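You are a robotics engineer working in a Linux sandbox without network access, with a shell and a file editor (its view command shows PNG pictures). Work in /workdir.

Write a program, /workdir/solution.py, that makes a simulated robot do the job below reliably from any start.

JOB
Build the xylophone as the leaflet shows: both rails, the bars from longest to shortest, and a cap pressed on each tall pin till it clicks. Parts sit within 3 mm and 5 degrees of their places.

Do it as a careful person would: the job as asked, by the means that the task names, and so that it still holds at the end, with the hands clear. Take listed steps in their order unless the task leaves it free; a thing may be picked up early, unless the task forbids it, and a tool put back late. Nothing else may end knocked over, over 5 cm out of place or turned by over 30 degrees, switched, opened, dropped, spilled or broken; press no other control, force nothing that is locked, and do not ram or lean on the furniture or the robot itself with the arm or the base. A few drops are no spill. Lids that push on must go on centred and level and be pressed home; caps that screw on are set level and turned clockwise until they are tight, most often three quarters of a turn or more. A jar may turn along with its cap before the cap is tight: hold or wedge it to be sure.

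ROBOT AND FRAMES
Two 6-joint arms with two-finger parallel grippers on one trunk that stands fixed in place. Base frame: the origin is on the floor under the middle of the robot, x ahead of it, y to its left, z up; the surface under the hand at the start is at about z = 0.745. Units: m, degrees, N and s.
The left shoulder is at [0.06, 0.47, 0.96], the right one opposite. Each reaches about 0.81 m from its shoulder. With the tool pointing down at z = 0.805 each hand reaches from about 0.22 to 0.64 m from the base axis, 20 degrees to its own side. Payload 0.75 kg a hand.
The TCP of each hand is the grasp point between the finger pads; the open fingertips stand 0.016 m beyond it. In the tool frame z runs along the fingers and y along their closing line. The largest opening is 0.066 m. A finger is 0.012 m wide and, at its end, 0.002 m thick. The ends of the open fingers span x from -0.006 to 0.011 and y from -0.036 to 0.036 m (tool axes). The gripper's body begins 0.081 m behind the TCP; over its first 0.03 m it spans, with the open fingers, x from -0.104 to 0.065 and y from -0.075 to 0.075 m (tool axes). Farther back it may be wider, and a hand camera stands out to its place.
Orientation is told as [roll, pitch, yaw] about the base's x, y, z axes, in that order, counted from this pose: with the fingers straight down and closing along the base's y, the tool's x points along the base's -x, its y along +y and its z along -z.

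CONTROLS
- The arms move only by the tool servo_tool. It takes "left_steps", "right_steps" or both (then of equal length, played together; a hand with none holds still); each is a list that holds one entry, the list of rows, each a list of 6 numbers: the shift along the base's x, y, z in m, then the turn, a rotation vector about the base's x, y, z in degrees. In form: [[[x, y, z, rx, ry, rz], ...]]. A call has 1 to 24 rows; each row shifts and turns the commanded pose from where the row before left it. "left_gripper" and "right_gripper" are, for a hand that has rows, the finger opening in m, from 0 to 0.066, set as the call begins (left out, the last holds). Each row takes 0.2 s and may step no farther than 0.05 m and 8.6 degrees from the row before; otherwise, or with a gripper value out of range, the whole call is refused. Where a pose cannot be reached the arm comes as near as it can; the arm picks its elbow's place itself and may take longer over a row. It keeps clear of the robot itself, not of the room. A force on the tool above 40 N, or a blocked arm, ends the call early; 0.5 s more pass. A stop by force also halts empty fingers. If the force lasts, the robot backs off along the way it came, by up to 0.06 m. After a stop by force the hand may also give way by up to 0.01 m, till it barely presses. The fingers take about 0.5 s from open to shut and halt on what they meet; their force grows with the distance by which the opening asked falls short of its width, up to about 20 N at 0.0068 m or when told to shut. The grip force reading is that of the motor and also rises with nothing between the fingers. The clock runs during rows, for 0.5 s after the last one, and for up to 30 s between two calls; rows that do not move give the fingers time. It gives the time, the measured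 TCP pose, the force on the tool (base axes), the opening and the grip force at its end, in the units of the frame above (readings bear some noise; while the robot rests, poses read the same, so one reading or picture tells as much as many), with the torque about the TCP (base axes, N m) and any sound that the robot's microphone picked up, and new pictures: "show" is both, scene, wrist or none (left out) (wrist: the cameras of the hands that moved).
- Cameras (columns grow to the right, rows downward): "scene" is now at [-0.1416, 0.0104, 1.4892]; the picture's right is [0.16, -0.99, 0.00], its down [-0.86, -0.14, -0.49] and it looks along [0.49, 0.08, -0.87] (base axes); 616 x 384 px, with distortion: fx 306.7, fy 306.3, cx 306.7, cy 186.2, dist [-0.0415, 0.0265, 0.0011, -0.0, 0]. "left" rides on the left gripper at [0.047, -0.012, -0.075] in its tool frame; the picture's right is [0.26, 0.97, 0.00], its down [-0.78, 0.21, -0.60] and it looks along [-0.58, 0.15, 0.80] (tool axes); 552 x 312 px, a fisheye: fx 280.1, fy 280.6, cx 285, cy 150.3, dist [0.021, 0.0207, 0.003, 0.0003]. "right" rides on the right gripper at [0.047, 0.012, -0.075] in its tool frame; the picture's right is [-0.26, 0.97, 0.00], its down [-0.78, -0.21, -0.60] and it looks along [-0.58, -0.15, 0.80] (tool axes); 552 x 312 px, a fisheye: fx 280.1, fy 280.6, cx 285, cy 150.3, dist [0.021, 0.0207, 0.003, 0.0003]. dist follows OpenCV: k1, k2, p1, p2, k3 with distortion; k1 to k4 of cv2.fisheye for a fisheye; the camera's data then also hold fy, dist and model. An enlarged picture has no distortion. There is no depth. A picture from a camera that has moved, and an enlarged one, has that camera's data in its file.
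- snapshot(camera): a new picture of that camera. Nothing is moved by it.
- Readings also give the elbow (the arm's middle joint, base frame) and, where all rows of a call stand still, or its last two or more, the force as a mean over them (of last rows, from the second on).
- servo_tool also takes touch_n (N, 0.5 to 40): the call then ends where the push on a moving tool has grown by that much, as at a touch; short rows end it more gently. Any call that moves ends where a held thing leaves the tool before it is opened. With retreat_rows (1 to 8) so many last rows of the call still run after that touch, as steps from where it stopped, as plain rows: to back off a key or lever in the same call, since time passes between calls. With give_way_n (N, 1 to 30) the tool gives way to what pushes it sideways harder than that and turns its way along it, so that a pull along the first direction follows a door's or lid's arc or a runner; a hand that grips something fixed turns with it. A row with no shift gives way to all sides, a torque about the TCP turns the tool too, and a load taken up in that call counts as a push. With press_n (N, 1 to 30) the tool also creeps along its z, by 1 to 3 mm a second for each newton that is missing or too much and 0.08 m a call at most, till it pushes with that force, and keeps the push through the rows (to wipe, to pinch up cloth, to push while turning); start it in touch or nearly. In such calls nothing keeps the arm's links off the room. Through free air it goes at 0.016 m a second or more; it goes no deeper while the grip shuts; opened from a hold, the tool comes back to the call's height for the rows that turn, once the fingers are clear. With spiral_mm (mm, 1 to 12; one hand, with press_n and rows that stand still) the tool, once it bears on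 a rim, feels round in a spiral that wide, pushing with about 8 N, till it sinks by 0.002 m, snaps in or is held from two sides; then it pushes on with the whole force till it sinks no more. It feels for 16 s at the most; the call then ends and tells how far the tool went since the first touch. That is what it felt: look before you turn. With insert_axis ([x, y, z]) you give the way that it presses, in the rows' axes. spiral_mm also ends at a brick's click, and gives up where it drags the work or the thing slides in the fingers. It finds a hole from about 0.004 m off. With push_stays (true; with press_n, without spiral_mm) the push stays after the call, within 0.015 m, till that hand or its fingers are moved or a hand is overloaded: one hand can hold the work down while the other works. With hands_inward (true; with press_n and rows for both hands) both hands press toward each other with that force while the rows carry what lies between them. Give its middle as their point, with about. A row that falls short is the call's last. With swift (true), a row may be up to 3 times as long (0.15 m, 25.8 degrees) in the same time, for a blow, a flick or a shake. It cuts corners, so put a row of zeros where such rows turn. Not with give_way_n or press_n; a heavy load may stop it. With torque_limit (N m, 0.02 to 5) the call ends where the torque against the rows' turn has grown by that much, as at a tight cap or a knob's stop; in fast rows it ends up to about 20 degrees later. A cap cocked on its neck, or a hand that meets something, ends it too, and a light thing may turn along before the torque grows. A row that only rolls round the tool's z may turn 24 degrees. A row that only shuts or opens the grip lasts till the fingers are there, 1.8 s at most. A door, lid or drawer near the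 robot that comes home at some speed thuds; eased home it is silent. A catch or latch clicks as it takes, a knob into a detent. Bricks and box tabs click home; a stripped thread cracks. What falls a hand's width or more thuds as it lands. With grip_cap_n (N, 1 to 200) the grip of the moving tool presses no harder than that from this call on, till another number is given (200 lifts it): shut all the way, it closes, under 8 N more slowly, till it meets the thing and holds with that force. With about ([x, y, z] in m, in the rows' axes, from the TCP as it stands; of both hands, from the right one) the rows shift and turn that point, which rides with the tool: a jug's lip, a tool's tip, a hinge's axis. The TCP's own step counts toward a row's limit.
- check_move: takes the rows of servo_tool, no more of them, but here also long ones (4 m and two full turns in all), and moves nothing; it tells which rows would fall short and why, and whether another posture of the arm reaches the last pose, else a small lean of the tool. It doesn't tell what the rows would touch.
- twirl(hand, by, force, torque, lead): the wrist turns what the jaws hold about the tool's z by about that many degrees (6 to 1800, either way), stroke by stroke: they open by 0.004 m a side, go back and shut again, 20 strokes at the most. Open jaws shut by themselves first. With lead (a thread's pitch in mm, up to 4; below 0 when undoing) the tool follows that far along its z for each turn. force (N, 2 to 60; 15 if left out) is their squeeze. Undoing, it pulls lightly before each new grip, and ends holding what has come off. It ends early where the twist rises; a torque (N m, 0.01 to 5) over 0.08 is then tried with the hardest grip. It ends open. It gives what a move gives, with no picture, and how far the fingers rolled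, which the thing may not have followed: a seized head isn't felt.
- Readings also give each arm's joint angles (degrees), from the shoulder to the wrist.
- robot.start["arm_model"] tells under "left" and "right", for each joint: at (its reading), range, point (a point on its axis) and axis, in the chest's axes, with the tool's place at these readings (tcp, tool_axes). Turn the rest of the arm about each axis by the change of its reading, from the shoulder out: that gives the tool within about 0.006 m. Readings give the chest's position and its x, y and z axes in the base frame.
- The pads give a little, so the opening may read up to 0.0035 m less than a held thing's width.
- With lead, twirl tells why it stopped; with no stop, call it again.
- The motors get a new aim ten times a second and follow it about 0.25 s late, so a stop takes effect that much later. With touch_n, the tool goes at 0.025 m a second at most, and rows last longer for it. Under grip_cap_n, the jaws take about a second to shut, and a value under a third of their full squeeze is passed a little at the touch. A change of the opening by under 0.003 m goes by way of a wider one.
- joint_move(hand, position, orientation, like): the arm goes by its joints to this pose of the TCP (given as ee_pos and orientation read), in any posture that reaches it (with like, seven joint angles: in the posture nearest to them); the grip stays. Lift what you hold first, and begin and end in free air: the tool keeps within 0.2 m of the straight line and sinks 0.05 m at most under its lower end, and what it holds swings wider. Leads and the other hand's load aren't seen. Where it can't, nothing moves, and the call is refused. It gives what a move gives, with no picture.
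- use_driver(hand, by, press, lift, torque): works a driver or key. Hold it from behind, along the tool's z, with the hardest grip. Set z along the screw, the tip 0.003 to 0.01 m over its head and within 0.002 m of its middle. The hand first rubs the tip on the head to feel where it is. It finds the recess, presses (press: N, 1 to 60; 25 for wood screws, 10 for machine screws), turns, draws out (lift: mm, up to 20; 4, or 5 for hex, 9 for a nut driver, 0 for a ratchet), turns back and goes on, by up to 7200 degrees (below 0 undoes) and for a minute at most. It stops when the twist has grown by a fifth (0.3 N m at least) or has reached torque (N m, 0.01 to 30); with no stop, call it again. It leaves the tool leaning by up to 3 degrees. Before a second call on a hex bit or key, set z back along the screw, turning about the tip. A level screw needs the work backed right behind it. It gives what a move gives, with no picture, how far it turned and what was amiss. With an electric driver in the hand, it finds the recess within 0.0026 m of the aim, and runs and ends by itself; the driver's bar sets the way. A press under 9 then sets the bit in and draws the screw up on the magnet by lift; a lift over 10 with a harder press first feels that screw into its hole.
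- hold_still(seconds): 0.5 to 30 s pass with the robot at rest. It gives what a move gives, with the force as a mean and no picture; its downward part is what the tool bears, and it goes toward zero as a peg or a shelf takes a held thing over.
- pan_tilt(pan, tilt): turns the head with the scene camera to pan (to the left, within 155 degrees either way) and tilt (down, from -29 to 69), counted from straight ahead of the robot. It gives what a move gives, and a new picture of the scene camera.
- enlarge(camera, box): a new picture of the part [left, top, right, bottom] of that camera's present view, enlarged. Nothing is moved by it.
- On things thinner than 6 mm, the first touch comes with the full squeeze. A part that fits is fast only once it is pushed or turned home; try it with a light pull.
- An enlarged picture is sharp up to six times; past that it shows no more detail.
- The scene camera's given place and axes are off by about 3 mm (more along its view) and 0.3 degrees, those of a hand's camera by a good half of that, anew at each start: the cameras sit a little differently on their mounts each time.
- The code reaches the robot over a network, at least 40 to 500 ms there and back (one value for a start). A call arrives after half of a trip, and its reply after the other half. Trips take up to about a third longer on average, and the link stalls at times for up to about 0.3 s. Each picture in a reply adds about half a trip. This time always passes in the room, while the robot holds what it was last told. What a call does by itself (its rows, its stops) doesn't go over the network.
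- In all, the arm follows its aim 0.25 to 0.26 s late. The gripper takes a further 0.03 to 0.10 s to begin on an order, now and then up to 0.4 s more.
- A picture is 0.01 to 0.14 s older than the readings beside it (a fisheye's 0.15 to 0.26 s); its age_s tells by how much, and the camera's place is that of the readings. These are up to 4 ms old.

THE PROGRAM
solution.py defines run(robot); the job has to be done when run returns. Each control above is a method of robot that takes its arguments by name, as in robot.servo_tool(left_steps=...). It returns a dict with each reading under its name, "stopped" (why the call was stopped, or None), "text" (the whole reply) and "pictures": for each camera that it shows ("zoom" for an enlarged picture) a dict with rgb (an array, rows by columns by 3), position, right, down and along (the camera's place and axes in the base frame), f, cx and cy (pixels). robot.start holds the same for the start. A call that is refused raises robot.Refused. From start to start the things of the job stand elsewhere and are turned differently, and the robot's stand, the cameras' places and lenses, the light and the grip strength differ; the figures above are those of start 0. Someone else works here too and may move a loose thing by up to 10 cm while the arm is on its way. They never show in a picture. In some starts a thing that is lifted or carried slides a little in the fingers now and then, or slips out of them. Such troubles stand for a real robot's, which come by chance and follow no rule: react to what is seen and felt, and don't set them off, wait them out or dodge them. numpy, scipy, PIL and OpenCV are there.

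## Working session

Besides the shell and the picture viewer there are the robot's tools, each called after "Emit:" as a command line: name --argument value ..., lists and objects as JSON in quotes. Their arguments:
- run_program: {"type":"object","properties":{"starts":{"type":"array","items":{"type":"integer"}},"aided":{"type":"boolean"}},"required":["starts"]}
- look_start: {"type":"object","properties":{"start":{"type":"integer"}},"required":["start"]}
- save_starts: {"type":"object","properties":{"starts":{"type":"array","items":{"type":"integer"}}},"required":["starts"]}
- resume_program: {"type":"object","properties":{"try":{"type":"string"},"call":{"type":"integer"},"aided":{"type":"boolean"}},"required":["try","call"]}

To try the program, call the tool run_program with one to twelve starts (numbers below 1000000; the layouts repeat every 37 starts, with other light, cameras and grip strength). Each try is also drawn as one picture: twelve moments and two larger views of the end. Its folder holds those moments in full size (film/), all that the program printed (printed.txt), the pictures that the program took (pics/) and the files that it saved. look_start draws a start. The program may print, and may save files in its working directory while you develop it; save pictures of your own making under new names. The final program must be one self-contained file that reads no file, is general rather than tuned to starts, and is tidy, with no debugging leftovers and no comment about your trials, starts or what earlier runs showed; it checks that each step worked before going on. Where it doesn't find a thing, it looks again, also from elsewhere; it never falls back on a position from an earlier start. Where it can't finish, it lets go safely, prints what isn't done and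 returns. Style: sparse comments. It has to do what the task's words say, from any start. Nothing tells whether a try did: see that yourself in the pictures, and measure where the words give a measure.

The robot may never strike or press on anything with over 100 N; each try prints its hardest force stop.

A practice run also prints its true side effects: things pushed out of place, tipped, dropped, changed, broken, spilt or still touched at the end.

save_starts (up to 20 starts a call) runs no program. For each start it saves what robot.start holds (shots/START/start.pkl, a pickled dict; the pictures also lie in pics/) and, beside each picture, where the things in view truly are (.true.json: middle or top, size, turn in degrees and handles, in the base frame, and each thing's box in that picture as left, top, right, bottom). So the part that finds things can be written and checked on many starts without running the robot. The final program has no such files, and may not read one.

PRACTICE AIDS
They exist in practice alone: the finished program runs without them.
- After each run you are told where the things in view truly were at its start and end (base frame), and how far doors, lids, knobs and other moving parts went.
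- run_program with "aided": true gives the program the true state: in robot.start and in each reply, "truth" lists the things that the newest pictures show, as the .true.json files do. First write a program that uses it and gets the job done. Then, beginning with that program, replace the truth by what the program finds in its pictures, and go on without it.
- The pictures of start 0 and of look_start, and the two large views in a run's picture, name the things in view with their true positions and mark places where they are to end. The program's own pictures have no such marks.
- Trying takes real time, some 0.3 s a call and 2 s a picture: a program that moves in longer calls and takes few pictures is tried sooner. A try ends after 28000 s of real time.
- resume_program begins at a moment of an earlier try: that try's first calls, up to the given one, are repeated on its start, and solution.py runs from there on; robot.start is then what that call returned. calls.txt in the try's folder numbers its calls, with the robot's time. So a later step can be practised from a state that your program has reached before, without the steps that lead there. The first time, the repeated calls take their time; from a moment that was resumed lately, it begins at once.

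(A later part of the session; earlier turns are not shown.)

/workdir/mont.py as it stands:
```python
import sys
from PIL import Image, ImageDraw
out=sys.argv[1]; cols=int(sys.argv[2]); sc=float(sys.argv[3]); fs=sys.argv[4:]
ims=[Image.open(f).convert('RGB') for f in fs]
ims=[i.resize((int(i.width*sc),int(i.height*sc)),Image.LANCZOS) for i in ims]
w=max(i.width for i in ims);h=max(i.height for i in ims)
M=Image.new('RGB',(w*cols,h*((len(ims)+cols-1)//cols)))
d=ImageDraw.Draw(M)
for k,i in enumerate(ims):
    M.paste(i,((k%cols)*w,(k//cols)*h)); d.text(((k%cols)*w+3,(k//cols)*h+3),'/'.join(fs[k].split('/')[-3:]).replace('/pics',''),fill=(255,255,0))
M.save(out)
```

```bash
cd /workdir && ls && cat src/a_geom.py src/b_parts.py
```

```text
exp
lay.py
lay2.py
mont.py
pics
runs
shots
solution.py
src
start0
"""Builds the xylophone kit: two rails, eight bars and eight caps."""
import numpy as np
import cv2
from scipy.spatial.transform import Rotation

DEG = np.pi / 180
MM = 1e-3
EX, EY, EZ = np.eye(3)


# ---------------------------------------------------------------- poses

def unit(v):
    return np.asarray(v, float) / (np.linalg.norm(v) + 1e-12)


def rot(w):
    return cv2.Rodrigues(np.asarray(w, float))[0]


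def rotvec(R):
    return Rotation.from_matrix(R).as_rotvec()


def pose(p=(0, 0, 0), R=None):
    T = np.eye(4)
    T[:3, 3] = p
    if R is not None:
        T[:3, :3] = R
    return T


def inv(T):
    return pose(-T[:3, :3].T @ T[:3, 3], T[:3, :3].T)


def apply(T, P):
    return np.asarray(P, float) @ T[:3, :3].T + T[:3, 3]


def nudge(T, d):
    """T shifted by d[:3] and turned by d[3:], both in its own axes."""
    return T @ pose(d[:3], rot(d[3:]))


def offset(A, B):
    D = inv(A) @ B
    return np.r_[D[:3, 3], rotvec(D[:3, :3])]


def shifted(T, d):
    return pose(d) @ T


def turned(T, w, about):
    R = rot(w)
    return pose(about - R @ about, R) @ T


def flat(p, yaw):
    return pose(p, rot(EZ * yaw))


def heading(v):
    return np.arctan2(v[1], v[0])


def wrap(a):
    return (a + np.pi) % (2 * np.pi) - np.pi


# ---------------------------------------------------------------- the kit

PITCH = 42.05 * MM
PIN_U = (np.arange(8) - 3.5) * PITCH
HOLE_U = 3 * PITCH
RAIL_L, RAIL_W, RAIL_H = 331.6 * MM, 18 * MM, 18 * MM
PAD_TOP = 20 * MM
PIN_TOP = {"maple": 31 * MM, "walnut": 40 * MM}
BASE_H, DOWEL_TOP = 18 * MM, 32 * MM
BAR_L = (176 - 7.4 * np.arange(8)) * MM
BAR_W, BAR_H = 26 * MM, 12 * MM
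BAR_HOLE = 0.277 * BAR_L
CAP_R, CAP_H = 7 * MM, 13.5 * MM
SLANT = np.arctan2(BAR_HOLE[0] - BAR_HOLE[7], 7 * 42 * MM)


def ring(x, y, z, r, n=16):
    a = np.arange(n) * 2 * np.pi / n
    return np.c_[x + r * np.cos(a), y + r * np.sin(a), np.full(n, z)]


def block(x, y, z0, z1, lx, ly, cuts=2):
    return np.array([[x + a * lx, y + b * ly, z] for a in np.linspace(-0.5, 0.5, cuts)
                     for b in (-0.5, 0.5) for z in (z0, z1)])


def peg(x, y, z0, z1, r, dome):
    return np.vstack([ring(x, y, z0, r), ring(x, y, z1 - dome, r),
                      ring(x, y, z1 - 0.3 * dome, r - 0.3 * dome), ring(x, y, z1, max(r - dome, 0.1 * r))])


def moved(T, shapes):
    return [(kind, apply(T, V)) for kind, V in shapes]


def rail_place(name):
    """A rail's pose on the base (base axes: x to the far side, y to the wide end)."""
    side = 1 if name == "maple" else -1
    return flat([side * BAR_HOLE.mean(), 0, BASE_H], np.pi / 2 - side * SLANT)


def bar_place(i):
    return pose([0, (3.5 - i) * 42 * MM, BASE_H + PAD_TOP])


def dowel(name, end):
    return apply(rail_place(name), [end * HOLE_U, 0, 0])


def base_outline():
    corners = [(sx * w, sy * 168.8 * MM) for sx in (-1, 1) for sy, w in ((1, 61.9 * MM), (-1, 44.1 * MM))]
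    rim = cv2.convexHull(np.vstack([ring(x, y, 0, 10.7 * MM, 32)[:, :2] for x, y in corners]).astype(np.float32))[:, 0]
    mids = [a + (b - a) * t for a, b in zip(rim, np.roll(rim, 1, 0)) if np.linalg.norm(a - b) > 0.05
            for t in np.linspace(0.1, 0.9, 9)]
    rim = np.vstack([rim, mids])
    return np.vstack([np.c_[rim, np.full(len(rim), z)] for z in (1.2 * MM, BASE_H - 0.2 * MM)])


def base_shapes(bare=("maple", "walnut")):
    pegs = [("dowel", peg(*dowel(n, e), DOWEL_TOP, 4.1 * MM, 1.8 * MM)) for n in bare for e in (-1, 1)]
    return [("wood", base_outline())] + pegs


def rail_shapes(name):
    out = [(name, block(0, 0, 0, RAIL_H, RAIL_L, RAIL_W, 12))]
    out += [("hole", ring(e * HOLE_U, 0, RAIL_H, 4.5 * MM)) for e in (-1, 1)]
    out += [("green", block(u, 0, RAIL_H, PAD_TOP - 0.4 * MM, 21.8 * MM, 13.5 * MM)) for u in PIN_U]
    return out + [("brass", peg(u, 0, PAD_TOP, PIN_TOP[name] - 0.7 * MM, 2.2 * MM, 1.2 * MM)) for u in PIN_U]


def bar_shapes(i):
    holes = [("hole", ring(e * BAR_HOLE[i], 0, BAR_H - 0.2 * MM, 3.5 * MM)) for e in (-1, 1)]
    return [("red", block(0, 0, 0, BAR_H - 0.25 * MM, BAR_L[i] - 0.4 * MM, BAR_W - 0.5 * MM, 8))] + holes


def cap_shapes():
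    return [("black", peg(0, 0, 0, CAP_H, CAP_R, 1.5 * MM))]
```

```bash
cd /workdir && cat src/c_vision.py && cat exp/lib0.py exp/dev.py
```

```text
# ---------------------------------------------------------------- vision

class View:
    """An enlarged (pinhole) picture and the pose of its camera."""

    def __init__(self, pic):
        self.rgb = np.asarray(pic["rgb"])[..., :3]
        self.f, self.c = float(pic["f"]), np.array([pic["cx"], pic["cy"]], float)
        u, _, vt = np.linalg.svd(np.array([pic["right"], pic["down"], pic["along"]], float).T)
        self.told = pose(pic["position"], u @ vt)
        self.T = self.told
        self.h, self.w = self.rgb.shape[:2]
        self.img = cv2.GaussianBlur(self.rgb.astype(np.float32), (0, 0), 0.7)
        self.hidden = np.zeros((self.h, self.w), np.uint8)

    def pixels(self, P):
        return P[..., :2] / np.maximum(P[..., 2:], 1e-4) * self.f + self.c

    def project(self, P):
        return self.pixels(apply(inv(self.T), P))

    def ray(self, uv):
        uv = np.asarray(uv, float)
        return np.concatenate([(uv - self.c) / self.f, np.ones(uv.shape[:-1] + (1,))], -1) @ self.T[:3, :3].T

    def on_plane(self, uv, z):
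        d = self.ray(uv)
        return self.T[:3, 3] + d * (z - self.T[2, 3]) / d[..., 2:]

    def inside(self, uv, margin=0):
        return np.all((uv >= margin) & (uv <= np.array([self.w, self.h]) - 1 - margin), -1)

    def sample(self, img, uv, how=cv2.INTER_LINEAR):
        uv = np.asarray(uv, np.float32)
        return cv2.remap(img, uv[..., 0], uv[..., 1], how, borderMode=cv2.BORDER_REPLICATE)

    def paint(self, mask, V, value=1):
        """Fills the outline of a convex body given in the camera's axes."""
        V = V[V[:, 2] > 0.004]
        if len(V) > 2:
            hull = cv2.convexHull(np.clip(self.pixels(V), -2e4, 2e4).astype(np.float32))
            cv2.fillConvexPoly(mask, np.round(hull * 8).astype(np.int32), value, shift=3)
        return mask


def tints(c):
    """Red-green balance, warmth and log brightness of colours."""
    s = c.sum(-1) + 12
    return (c[..., 0] - c[..., 1]) / s, (c[..., 0] - c[..., 2]) / s, np.log(s)


def ramp(x, lo, hi):
    return np.clip((x - lo) / (hi - lo), 0, 1)


def edge_score(kind, a, b):
    """How well colours a (inside) and b (outside) fit the outline of that kind of thing."""
    (rg, warm, lum), (rg2, warm2, lum2) = tints(a), tints(b)
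    if kind == "red":
        return ramp(rg, 0.12, 0.2) * ramp(rg - rg2, 0.03, 0.3) * ramp(rg2, 0.3, 0.2)
    if kind == "green":
        return ramp(-rg, 0.07, 0.14) * ramp(rg2 - rg, 0.04, 0.3)
    if kind == "hole":
        return ramp(lum2 - lum, 0.1, 0.8) * ramp(rg2, -0.02, 0.02)
    if kind == "black":
        return ramp(lum2 - lum, 0.1, 0.9) * ramp(np.abs(rg), 0.14, 0.08)
    if kind == "brass":
        return ramp(warm, 0.14, 0.25) * ramp(warm - warm2, 0.03, 0.35) * ramp(rg, 0.26, 0.2)
    if kind == "dowel":
        return ramp(rg - rg2, 0.008, 0.06) * ramp(warm2, 0.02, 0.06)
    if kind == "walnut":
        return ramp(rg, 0.03, 0.07) * ramp(rg, 0.26, 0.2) * np.maximum(ramp(lum2 - lum, 0.1, 0.9), ramp(rg - rg2, 0.04, 0.16))
    return ramp(warm, 0.04, 0.08) * ramp(warm - warm2, 0.03, 0.16) * ramp(rg, 0.16, 0.12)


def outline(view, C, shapes, cover=(), step=5.0):
    """Points on the visible outlines of shapes posed at C in the camera: (kind, points, normals, width)."""
    out = []
    blocked = view.hidden.copy()
    for V in cover:
        view.paint(blocked, V)
    layer = np.zeros_like(blocked)
    seen = []
    for k, (kind, V) in enumerate(shapes):
        P = apply(C, V)
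        front = P[:, 2] > 0.012
        if front.sum() < 3:
            continue
        uv = view.pixels(P[front])
        if (uv.max(0) < 0).any() or (uv.min(0) > [view.w, view.h]).any():
            continue
        seen.append((k, kind, V[front], P[front], uv))
        view.paint(layer, P, k + 1)
    for k, kind, V, P, uv in seen:
        i = cv2.convexHull(uv.astype(np.float32), returnPoints=False)[:, 0]
        j = np.roll(i, -1)
        d = uv[j] - uv[i]
        length = np.linalg.norm(d, axis=1) + 1e-9
        run = np.r_[0, np.cumsum(length)]
        width = 4 * cv2.contourArea(uv[i].astype(np.float32)) / run[-1]
        s = np.arange(0.5, min(run[-1], 4e4), min(step, run[-1] / 12) * (2 if width > 60 else 1))
        e = np.clip(np.searchsorted(run, s) - 1, 0, len(i) - 1)
        t = (s - run[e]) / length[e]
        za, zb = P[i[e], 2], P[j[e], 2]
        t = (t * za / (t * za + (1 - t) * zb))[:, None]
        X = V[i[e]] * (1 - t) + V[j[e]] * t
        at = view.pixels(apply(C, X))
        n = d[e, ::-1] * [1, -1] / length[e, None]
        n *= np.sign(((at - uv[i].mean(0)) * n).sum(1))[:, None]
        ok = view.inside(at, 3)
        for side in (-1.5, 1.5):
            x, y = np.clip(np.round(at + side * n), 0, [view.w - 1, view.h - 1]).astype(int).T
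            ok &= (blocked[y, x] == 0) & ((layer[y, x] <= k + 1) | (side > 0))
        if ok.any():
            out.append((kind, X[ok], n[ok], width))
    return out


def find_edges(view, C, lines, reach):
    """Looks along each normal for the edge; gives points, normals, pixels and weights."""
    found = []
    for kind in {line[0] for line in lines}:
        X, n = (np.vstack([line[k] for line in lines if line[0] == kind]) for k in (1, 2))
        at = view.pixels(apply(C, X))
        r = int(np.ceil(reach))
        s = np.arange(-r - 3, r + 4)
        colours = view.sample(view.img, at[:, None] + s[:, None] * n[:, None])
        score = edge_score(kind, colours[:, 1:-5], colours[:, 5:-1])
        jump = np.linalg.norm(colours[:, 2:-4] - colours[:, 4:-2], axis=2)
        score = score * (0.6 + 0.4 * jump / (jump.max(1, keepdims=True) + 1e-6))
        best = (score * (1 - 0.4 * (s[3:-3] / (r + 1)) ** 2)).argmax(1)
        rows = np.arange(len(X))
        near = colours[rows[:, None], best[:, None] + np.arange(7)]
        span = near[:, 0] - near[:, -1]
        part = ((near - near[:, -1:]) * span[:, None]).sum(2) / ((span ** 2).sum(1, keepdims=True) + 1e-6)
        fine = np.clip(np.clip(part, 0, 1).sum(1) - 3.5, -1.5, 1.5)
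        uv = at + (s[3:-3][best] + fine)[:, None] * n
        x, y = np.clip(np.round(uv), 0, [view.w - 1, view.h - 1]).astype(int).T
        weight = ramp(score[rows, best], 0.08, 0.4) * (view.hidden[y, x] == 0) * view.inside(uv, 2)
        found.append((X, n, uv, weight))
    return [np.concatenate(column) for column in zip(*found)]


class Fit:
    def __init__(self, C, info, share, count, rms):
        self.C, self.info, self.share, self.count, self.rms = C, info, share, count, rms

    def good(self, share=0.5, count=25):
        return self.share >= share and self.count >= count


def fit_pose(view, C, shapes, sigma, reach=(10, 5, 3, 2), cover=(), prior=None):
    """Pose in the camera that lays the shapes' outlines on the picture's edges, held to a prior by sigma."""
    prior = C if prior is None else prior
    hold = np.diag(1 / np.asarray(sigma, float) ** 2)
    result = Fit(C, np.zeros((6, 6)), 0.0, 0, 9.0)
    for r in reach:
        lines = outline(view, C, shapes, cover)
        if not lines:
            return result
        X, n, uv, weight = find_edges(view, C, lines, r)
        for scale in (max(0.5 * r, 0.8), max(0.3 * r, 0.7), max(0.2 * r, 0.6), max(0.2 * r, 0.6)):
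            P = apply(C, X)
            miss = ((view.pixels(P) - uv) * n).sum(1)
            g = np.c_[n, -(n * P[:, :2]).sum(1) / P[:, 2]] * (view.f / P[:, 2:]) @ C[:3, :3]
            J = np.c_[g, np.cross(X, g)]
            w = weight / (1 + (miss / scale) ** 2) ** 2 / 4.0
            info = J.T @ (J * w[:, None])
            C = nudge(C, -np.linalg.solve(info + hold, J.T @ (w * miss) + hold @ offset(prior, C)))
        hit = (np.abs(miss) < 1.3) & (weight > 0.2)
        result = Fit(C, info, hit.mean(), int(hit.sum()), float(np.sqrt(np.mean(miss[hit] ** 2))) if hit.any() else 9.0)
    return result


def colour_masks(img):
    rg, warm, lum = tints(img)
    return {"red": ramp(rg, 0.17, 0.23), "green": ramp(-rg, 0.09, 0.15),
            "wood": ramp(warm, 0.05, 0.09) * ramp(rg, 0.17, 0.13)}


def aim(view, C, shapes, angle, spins=(0,), cover=()):
    """Coarse search: the turn of the camera, up to angle, that best lays the shapes on like colours."""
    k = 3
    size = (view.w // k, view.h // k)
    blocked = view.hidden.copy()
    for V in cover:
        view.paint(blocked, V)
    free = cv2.resize((blocked == 0).astype(np.float32), size, interpolation=cv2.INTER_AREA)
    masks = colour_masks(cv2.resize(view.img, size, interpolation=cv2.INTER_AREA))
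    pad = int(np.tan(angle) * view.f / k) + 1
    best = (-np.inf, C)
    for spin in spins:
        D = pose(R=rot(EZ * spin)) @ C
        total = 0
        for kind, gain in (("red", 1.0), ("green", 2.0), ("wood", 0.25)):
            drawn = np.zeros((view.h, view.w), np.uint8)
            for other, V in shapes:
                view.paint(drawn, apply(D, V), int(other == kind or (kind == "wood" and other in ("maple", "walnut", "dowel"))))
            if drawn.any():
                drawn = cv2.resize(drawn.astype(np.float32), size, interpolation=cv2.INTER_AREA)
                drawn = drawn - 0.8 * cv2.blur(drawn, (15, 15))
                seen = np.pad(((masks[kind] - 0.3) * free).astype(np.float32), pad)
                total = total + gain * cv2.matchTemplate(seen, drawn, cv2.TM_CCORR)
        if np.ndim(total):
            y, x = np.unravel_index(total.argmax(), total.shape)
            if total[y, x] > best[0]:
                middle = np.array([view.w, view.h]) / 2
                a, b = (unit(np.r_[(m - view.c) / view.f, 1]) for m in (middle, middle + k * (np.array([x, y]) - pad)))
                best = (total[y, x], pose(R=rot(np.cross(a, b))) @ D)
    return best[1]
import numpy as np, pickle, cv2
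from scipy.spatial.transform import Rotation as Rot
R0=np.diag([-1.,1.,-1.])
def rot_of(o): return Rot.from_euler('xyz',o,degrees=True).as_matrix()@R0
def camR(p): return np.array([p['right'],p['down'],p['along']],float).T
def project(p,X):
    q=(np.atleast_2d(X)-p['position'])@camR(p)
    x,y=q[:,0]/q[:,2],q[:,1]/q[:,2]
    m=p.get('model')
    if m=='fisheye':
        r=np.hypot(q[:,0],q[:,1])+1e-12; t=np.arctan2(r,q[:,2]); k=p['dist']
        d=t*(1+k[0]*t**2+k[1]*t**4+k[2]*t**6+k[3]*t**8)
        x,y=q[:,0]/r*d,q[:,1]/r*d
    elif m=='radial':
        k=p['dist']; r2=x*x+y*y; s=1+k[0]*r2+k[1]*r2**2+k[4]*r2**3
        x,y=x*s+2*k[2]*x*y+k[3]*(r2+2*x*x),y*s+k[2]*(r2+2*y*y)+2*k[3]*x*y
    return np.c_[p['f']*x+p['cx'],p.get('fy',p['f'])*y+p['cy']]
class Rig:
    def __init__(s,robot):
        s.robot=robot; s.r=robot.start; s.log=[]
        s.cmd={h:[np.array(s.r[h+'_ee_pos']),rot_of(s.r[h+'_orientation'])] for h in('left','right')}
    def keep(s,tag,r):
        s.log.append((tag,{k:v for k,v in r.items()}))
        if 'left_ee_pos' in r: s.r=r
        return r
    def pose(s,h): return np.array(s.r[h+'_ee_pos']),rot_of(s.r[h+'_orientation'])
    def rows(s,h,p,R,n=None,step=0.04):
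        d=np.array(p)-s.cmd[h][0]; w=Rot.from_matrix(R@s.cmd[h][1].T).as_rotvec(degrees=True)
        n=n or int(max(np.linalg.norm(d)/step,np.linalg.norm(w)/8))+1
        s.cmd[h]=[np.array(p,float),R]
        return [list(map(float,np.r_[d,w]/n))]*n
    def go(s,h,p,o=(0,0,0),grip=None,tag='go',step=0.04,**kw):
        rows=s.rows(h,p,rot_of(o),step=step)
        if grip is not None: kw[h+'_gripper']=grip
        while rows:
            r=s.keep(tag,s.robot.servo_tool(**{h+'_steps':[rows[:24]]},**kw)); rows=rows[24:]
        return r
    def park(s):
        a=s.rows('left',[0.22,0.52,1.10],R0,14); b=s.rows('right',[0.22,-0.52,1.10],R0,14)
        return s.keep('park',s.robot.servo_tool(left_steps=[a],right_steps=[b]))
    def zoom(s,cam,box,tag='zoom'):
        return s.keep(tag,s.robot.enlarge(camera=cam,box=[int(round(v)) for v in box]))
    def save(s): pickle.dump(s.log,open('log.pkl','wb'))
def leanR(az,lean,up=True):
    a,t=np.radians([az,lean]); h=np.array([np.cos(a),np.sin(a),0]); Z=np.array([0,0,1.])
    z=np.sin(t)*h-np.cos(t)*Z; x=(np.cos(t)*h+np.sin(t)*Z)*(1 if up else -1)
    return np.array([x,np.cross(z,x),z]).T
def ori_of(R): return Rot.from_matrix(R@R0.T).as_euler('xyz',degrees=True)
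def rx(a): c,s=np.cos(a),np.sin(a); return np.array([[1,0,0],[0,c,-s],[0,s,c]])
def ry(a): c,s=np.cos(a),np.sin(a); return np.array([[c,0,s],[0,1,0],[-s,0,c]])
def rz(a): c,s=np.cos(a),np.sin(a); return np.array([[c,-s,0],[s,c,0],[0,0,1]])
SH={'left':np.array([0.06,0.47,0.96]),'right':np.array([0.06,-0.47,0.96])}
SG={'left':np.array([-1,1,1,-1,1,-1]),'right':np.ones(6)}
L3=0.1997
def fk(h,q):
    A=rz(q[0])@ry(q[1]); B=A@ry(q[2]); R=B@rz(q[3])@ry(q[4])@rz(q[5])
    return SH[h]+A@[0.06,0,0.3]+B[:,2]*0.3+R[:,2]*L3,R
def ik(h,p,R):
    w=np.array(p)-R[:,2]*L3-SH[h]; q0=np.arctan2(w[1],w[0]); r=np.hypot(w[0],w[1]); d=np.hypot(r,w[2])
    a=np.hypot(.06,.3); off=np.arctan2(.06,.3); c=(d*d-a*a-.09)/(2*a*.3)
    if abs(c)>1: return None
    e=np.arccos(c); q1=np.arctan2(r,w[2])-np.arctan2(.3*np.sin(e),a+.3*np.cos(e))-off; q2=e+off
    M=(rz(q0)@ry(q1+q2)).T@R
    q4=np.arccos(np.clip(M[2,2],-1,1)); q3=np.arctan2(M[1,2],M[0,2]); q5=np.arctan2(M[2,1],-M[2,0])
    return np.array([q0,q1,q2,q3,q4,q5])
def qread(r,h): return np.radians(np.delete(r[h+'_joint angles'],2))*SG[h]
def gj(g,h,p,R,tag='go',grip=None,**kw):
    qa=ik(h,*g.cmd[h]); qb=ik(h,p,R)
    assert qb is not None and qb[1]<np.radians(68) and abs(qb[5])<3,(p,qb)
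    n=int(max(np.abs(qb-qa).sum()/np.radians(8),np.linalg.norm(p-g.cmd[h][0])/0.03))+1
    rows=[]
    for i in range(1,n+1): rows+=g.rows(h,*fk(h,qa+(qb-qa)*i/n),n=1)
    if grip is not None: kw[h+'_gripper']=grip
    while rows:
        r=g.robot.servo_tool(**{h+'_steps':[rows[:24]]},**kw); rows=rows[24:]
    r['qcmd']=qb; r['hand']=h
    return g.keep(tag,r)
import sys,pickle,glob
sys.path.insert(0,'/workdir/exp')
import lib0
src=''.join(open(f).read() for f in sorted(glob.glob('/workdir/src/[a-y]_*.py')))
open('/tmp/all.py','w').write(src)
exec(compile(src,'/tmp/all.py','exec'))
np.set_printoptions(precision=2,suppress=True,linewidth=200)
def draw(view,C,shapes,im=None,col=(255,0,255),sc=1,cover=()):
    if im is None: im=cv2.resize(view.rgb,None,fx=sc,fy=sc,interpolation=cv2.INTER_CUBIC)
    for kind,X,n,w in outline(view,C,shapes,cover,step=3):
        for u in view.pixels(apply(C,X)):
            x,y=np.round((u+0.5)*sc-0.5).astype(int)
            if 0<=y<im.shape[0] and 0<=x<im.shape[1]: im[y,x]=col
    return im
def grid(ims,cols,f='/tmp/m.png'):
    h=max(i.shape[0] for i in ims);w=max(i.shape[1] for i in ims)
    M=np.zeros((h*((len(ims)+cols-1)//cols),w*cols,3),np.uint8)
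    for k,i in enumerate(ims): M[k//cols*h:k//cols*h+i.shape[0],k%cols*w:k%cols*w+i.shape[1]]=i
    cv2.imwrite(f,M[...,::-1])
```

View /workdir/start0/pics/000_scene.png

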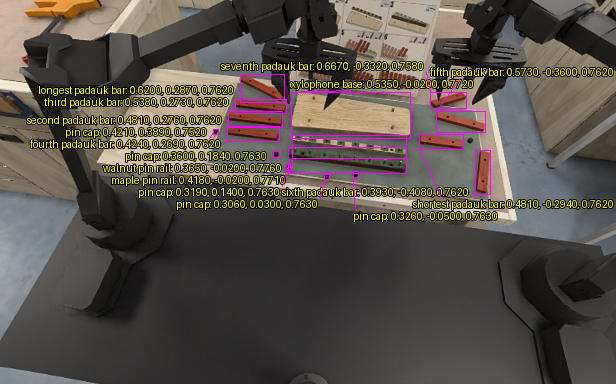

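```bash
cd /workdir && cat exp/e5.py exp/cal3.py && ls runs runs/010_start0 runs/006_start0 runs/006_start0/pics && cat shots/0/pics/*scene*.true.json | head -80; cat lay2.py
```

```text
def run(robot):
    g=Rig(robot)
    try: main(robot,g)
    finally: g.save()
def main(robot,g):
    g.park()
    r=g.keep('pan',robot.pan_tilt(pan=0,tilt=50)); p=r['pictures']['scene']
    def sz(X,f=1500):
        u,v=project(p,X)[0]; w=616*p['f']/f/2; h=w*384/616
        g.zoom('scene',[max(u-w,0),v-h,min(u+w,616),v+h])
    sz([0.45,0.06,0.78],1800); sz([0.45,-0.1,0.78],1800)
    rng=np.random.default_rng(1)
    for h,s in(('left',1),('right',-1)):
        gj(g,h,np.array([0.38,0.2*s,1.0]),leanR(0,20))
        for i in range(16):
            up=i<11
            az=rng.uniform(-25,40)*s if up else rng.uniform(-60,40)*s; ln=rng.uniform(15,38) if up else rng.uniform(0,15)
            P=np.array([rng.uniform(0.39,0.45)-0.04*(not up),rng.uniform(0.04,0.12)*s-0.02,rng.uniform(0.86,0.92)])
            if i==11: gj(g,h,np.array([0.38,0.2*s,1.0]),leanR(0,20)); gj(g,h,np.array([0.38,0.2*s,1.0]),R0)
            gj(g,h,P,leanR(az,ln,up),tag='cal',grip=0.066); g.zoom(h,[90,20,480,200],'calz')
        gj(g,h,np.array([0.38,0.2*s,1.0]),R0)
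        if h=='left':
            gj(g,h,np.array([0.38,0.2*s,1.0]),leanR(0,20))
            P0=np.array([0.43,0.05,0.87]); P=P0.copy(); R=leanR(0,35)
            gj(g,h,P,R)
            for i in range(14):
                d=rng.normal(size=3); d*=rng.choice([1,2,3,5])*1e-3/np.linalg.norm(d); d-=(P-P0)*0.1
                for k in range(4):
                    P=P+d*(k<3); gj(g,h,P,R,tag='walk')
                    if k==2: g.zoom(h,[130,20,440,200],'walkz')
            gj(g,h,np.array([0.38,0.2*s,1.0]),leanR(0,20))
        gj(g,h,np.array([0.22,0.52*s,1.1]),R0)
    g.save()
exec(open('/workdir/exp/dev.py').read())
from scipy.optimize import least_squares
from lib0 import fk,ik,rot_of,SH,rz,ry
L=pickle.load(open('runs/010_start0/log.pkl','rb')); D=pickle.load(open('/tmp/cal1.pkl','rb')); O=pose([.45,0,.77])
def torques(h,q):
    A=rz(q[0])@ry(q[1]); B=A@ry(q[2]); Cc=B@rz(q[3]); R=Cc@ry(q[4])@rz(q[5])
    e=A@[.06,0,.3]; w=e+B[:,2]*.3
    ms=[(0.8,e*.7,1),(0.7,e+B[:,2]*.17,2),(0.9,w+R[:,2]*.09-R[:,0]*.01,5)]
    J=[(EZ,0*e),(A[:,1],0*e),(A[:,1],e),(B[:,2],w),(Cc[:,1],w),(R[:,2],w)]
    return np.array([sum(a@np.cross(c-p,[0,0,-9.81*m]) for m,c,l in ms if l>=i) for i,(a,p) in enumerate(J)])
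for h in('left','right'):
    M=[]
    for k,t,told,hid,C,info in D:
        if t=='zoom' or L[k-1][1]['hand']!=h: continue
        r=L[k-1][1]; T=pose(r[h+'_ee_pos'],rot_of(r[h+'_orientation'])); M.append([t,told,T,C,info,r['qcmd']])
    HE=[inv(m[2])@m[1] for m in M]; he=pose(np.median([x[:3,3] for x in HE],0),Rotation.from_matrix([x[:3,:3] for x in HE]).mean().as_matrix()); print(h,he[:3,3]*1000,np.round(he[:3,:3].T,4).tolist())
    for m in M:
        T=m[1]@inv(he); m.append(ik(h,T[:3,3],T[:3,:3])); m.append(torques(h,m[6]))
    tau=np.array([m[7] for m in M]); e=np.array([m[5]-m[6] for m in M])/DEG
    print('cmd-read vs tau'); 
    for j in range(6):
        c=np.linalg.lstsq(np.c_[tau[:,j],np.ones(len(e))],e[:,j],rcond=None)[0]; print(j,c,'sd',np.std(e[:,j]-c[0]*tau[:,j]).round(2),'tau',tau[:,j].min().round(2),tau[:,j].max().round(2))
    for mode in range(3):
        def errs(x):
            return np.array([offset(pose(*fk(h,m[6]+x[:6]+x[12:18]*m[7]*(mode>0)+(mode>1)*x[18:24]*np.tanh(m[7]/.05)))@nudge(he,x[6:12]),O@inv(m[3])) for m in M])
        f=lambda x:np.r_[(errs(x)/[.5e-3,.5e-3,.5e-3,.003,.003,.003]).ravel(),x/np.r_[[.04]*6,[.002]*3,[.003]*3,[.05]*6,[.02]*6]]
        x=least_squares(f,np.zeros(24),loss='soft_l1').x; E=errs(x)*np.r_[[1000]*3,[1/DEG]*3]
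        print('mode',mode,'off',x[:6]/DEG,'he',x[6:9]*1000,x[9:12]/DEG,'\n   comp',x[12:18]/DEG,'bl',x[18:]/DEG,'\n   rms',E.std(0))
    print(E)
runs:
002_start1
003_start0
004_start1
004_start2
005_start0
005_start1
005_start10
005_start11
005_start17
005_start6
005_start7
005_start9
006_start0
007_start0
008_start0
009_start0
009_start4
010_start0

runs/006_start0:
calls.txt
film
film.png
log.pkl
pics
printed.txt
solution.py

runs/006_start0/pics:
000_left.json
000_left.png
000_right.json
000_right.png
000_scene.json
000_scene.png
002_scene.json
002_scene.png
004_left.json
004_left.png
005_zoom.json
005_zoom.png
006_zoom.json
006_zoom.png
008_zoom.json
008_zoom.png
009_left.json
009_left.png
010_zoom.json
010_zoom.png
011_left.json
011_left.png
012_zoom.json
012_zoom.png
013_left.json
013_left.png
014_zoom.json
014_zoom.png
015_zoom.json
015_zoom.png
016_left.json
016_left.png
018_zoom.json
018_zoom.png
020_left.json
020_left.png
021_zoom.json
021_zoom.png

runs/010_start0:
calls.txt
film
film.png
log.pkl
pics
printed.txt
solution.py
{"time_s": 0.0, "things": [{"name": "xylophone base", "centre": [0.535, -0.02, 0.772], "size": [0.36, 0.147, 0.032], "yaw": -90.0, "tilt": 0, "foot_top_z": [0.756, 0.788], "box": [291, 92, 410, 138]}, {"name": "walnut pin rail", "centre": [0.365, -0.02, 0.776], "size": [0.332, 0.018, 0.04], "yaw": -90.0, "tilt": 0, "foot_top_z": [0.756, 0.796], "box": [288, 147, 406, 173]}, {"name": "maple pin rail", "centre": [0.418, -0.02, 0.771], "size": [0.332, 0.018, 0.031], "yaw": -90.0, "tilt": 0, "foot_top_z": [0.756, 0.787], "box": [292, 135, 406, 158]}, {"name": "longest padauk bar", "centre": [0.62, 0.287, 0.762], "size": [0.176, 0.026, 0.012], "yaw": 65.0, "tilt": 0, "foot_top_z": [0.756, 0.768], "box": [240, 74, 284, 102]}, {"name": "second padauk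 bar", "centre": [0.481, 0.276, 0.762], "size": [0.169, 0.026, 0.012], "yaw": -90.0, "tilt": 0, "foot_top_z": [0.756, 0.768], "box": [228, 111, 282, 127]}, {"name": "third padauk bar", "centre": [0.538, 0.273, 0.762], "size": [0.161, 0.026, 0.012], "yaw": -90.0, "tilt": 0, "foot_top_z": [0.756, 0.768], "box": [235, 99, 286, 113]}, {"name": "fourth padauk bar", "centre": [0.424, 0.269, 0.762], "size": [0.154, 0.026, 0.012], "yaw": -90.0, "tilt": 0, "foot_top_z": [0.756, 0.768], "box": [227, 126, 279, 141]}, {"name": "fifth padauk bar", "centre": [0.573, -0.36, 0.762], "size": [0.146, 0.026, 0.012], "yaw": 79.0, "tilt": 0, "foot_top_z": [0.756, 0.768], "box": [436, 111, 485, 132]}, {"name": "sixth padauk bar", "centre": [0.393, -0.408, 0.762], "size": [0.139, 0.026, 0.012], "yaw": -12.0, "tilt": 0, "foot_top_z": [0.756, 0.768], "box": [475, 150, 490, 194]}, {"name": "seventh padauk bar", "centre": [0.667, -0.332, 0.758], "size": [0.132, 0.026, 0.012], "yaw": 122.0, "tilt": 9, "foot_top_z": [0.745, 0.771], "box": [430, 92, 466, 108]}, {"name": "shortest padauk bar", "centre": [0.481, -0.294, 0.762], "size": [0.124, 0.026, 0.012], "yaw": -90.0, "tilt": 0, "foot_top_z": [0.756, 0.768], "box": [419, 134, 463, 149]}, {"name": "pin cap", "centre": [0.36, 0.184, 0.763], "size": [0.014, 0.014, 0.014], "yaw": -157.0, "tilt": 0, "foot_top_z": [0.756, 0.769], "box": [273, 151, 279, 157]}, {"name": "pin cap", "centre": [0.306, 0.03, 0.763], "size": [0.014, 0.014, 0.014], "yaw": 110.0, "tilt": 0, "foot_top_z": [0.756, 0.769], "box": [324, 174, 329, 179]}, {"name": "pin cap", "centre": [0.319, 0.14, 0.763], "size": [0.014, 0.014, 0.014], "yaw": 66.0, "tilt": 0, "foot_top_z": [0.756, 0.769], "box": [286, 164, 291, 170]}, {"name": "pin cap", "centre": [0.421, 0.389, 0.752], "size": [0.014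, 0.014, 0.014], "yaw": -180.0, "tilt": 90, "foot_top_z": [0.742, 0.762], "box": [213, 129, 218, 134]}, {"name": "pin cap", "centre": [0.326, -0.05, 0.763], "size": [0.014, 0.014, 0.014], "yaw": -55.0, "tilt": 0, "foot_top_z": [0.756, 0.769], "box": [353, 171, 358, 178]}]}import json,sys,glob,pickle
import numpy as np
for s in range(20):
    seen={}
    for c in ['scene','left','right']:
        for t in json.load(open(f'shots/{s}/pics/000_{c}.true.json'))['things']:
            seen[(t['name'],tuple(t['centre']))]=t
    T=list(seen.values())
    d=pickle.load(open(f'shots/{s}/start.pkl','rb'))
    b=[t for t in T if 'base' in t['name']][0]
    f=lambda t:f"{t['centre'][0]:.2f},{t['centre'][1]:.2f} y{t['yaw']:.0f} t{t['tilt']}"
    print(s,'cam',d['pictures']['scene']['position'].round(2),'f',d['pictures']['scene']['f'],'base',f(b),b['foot_top_z'][0],'|',' | '.join(t['name'][0]+' '+f(t) for t in T if 'rail' in t['name']),'| bartilt',[t['tilt'] for t in T if 'bar' in t['name'] and t['tilt']],'caps',[t['tilt'] for t in T if 'cap' in t['name']], [t['name'] for t in T if not any(k in t['name'] for k in('cap','bar','rail','base'))])
```

```bash
cd /workdir && cat runs/006_start0/calls.txt | cut -c1-200; python mont.py /tmp/m.png 3 1 runs/006_start0/pics/{005,010,012,014,018,021}_zoom.png
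```

```text
1 3.4 s servo_tool
2 4.6 s pan_tilt
3 8.2 s servo_tool
4 9.4 s servo_tool
5 9.5 s enlarge
6 9.7 s enlarge
7 9.8 s enlarge
8 10.9 s servo_tool
9 11.0 s enlarge
10 12.2 s servo_tool
11 12.3 s enlarge
12 13.2 s servo_tool
13 13.3 s enlarge
14 13.5 s enlarge
15 16.4 s servo_tool
16 16.5 s enlarge
17 19.4 s servo_tool
18 20.4 s servo_tool
19 20.5 s enlarge
```

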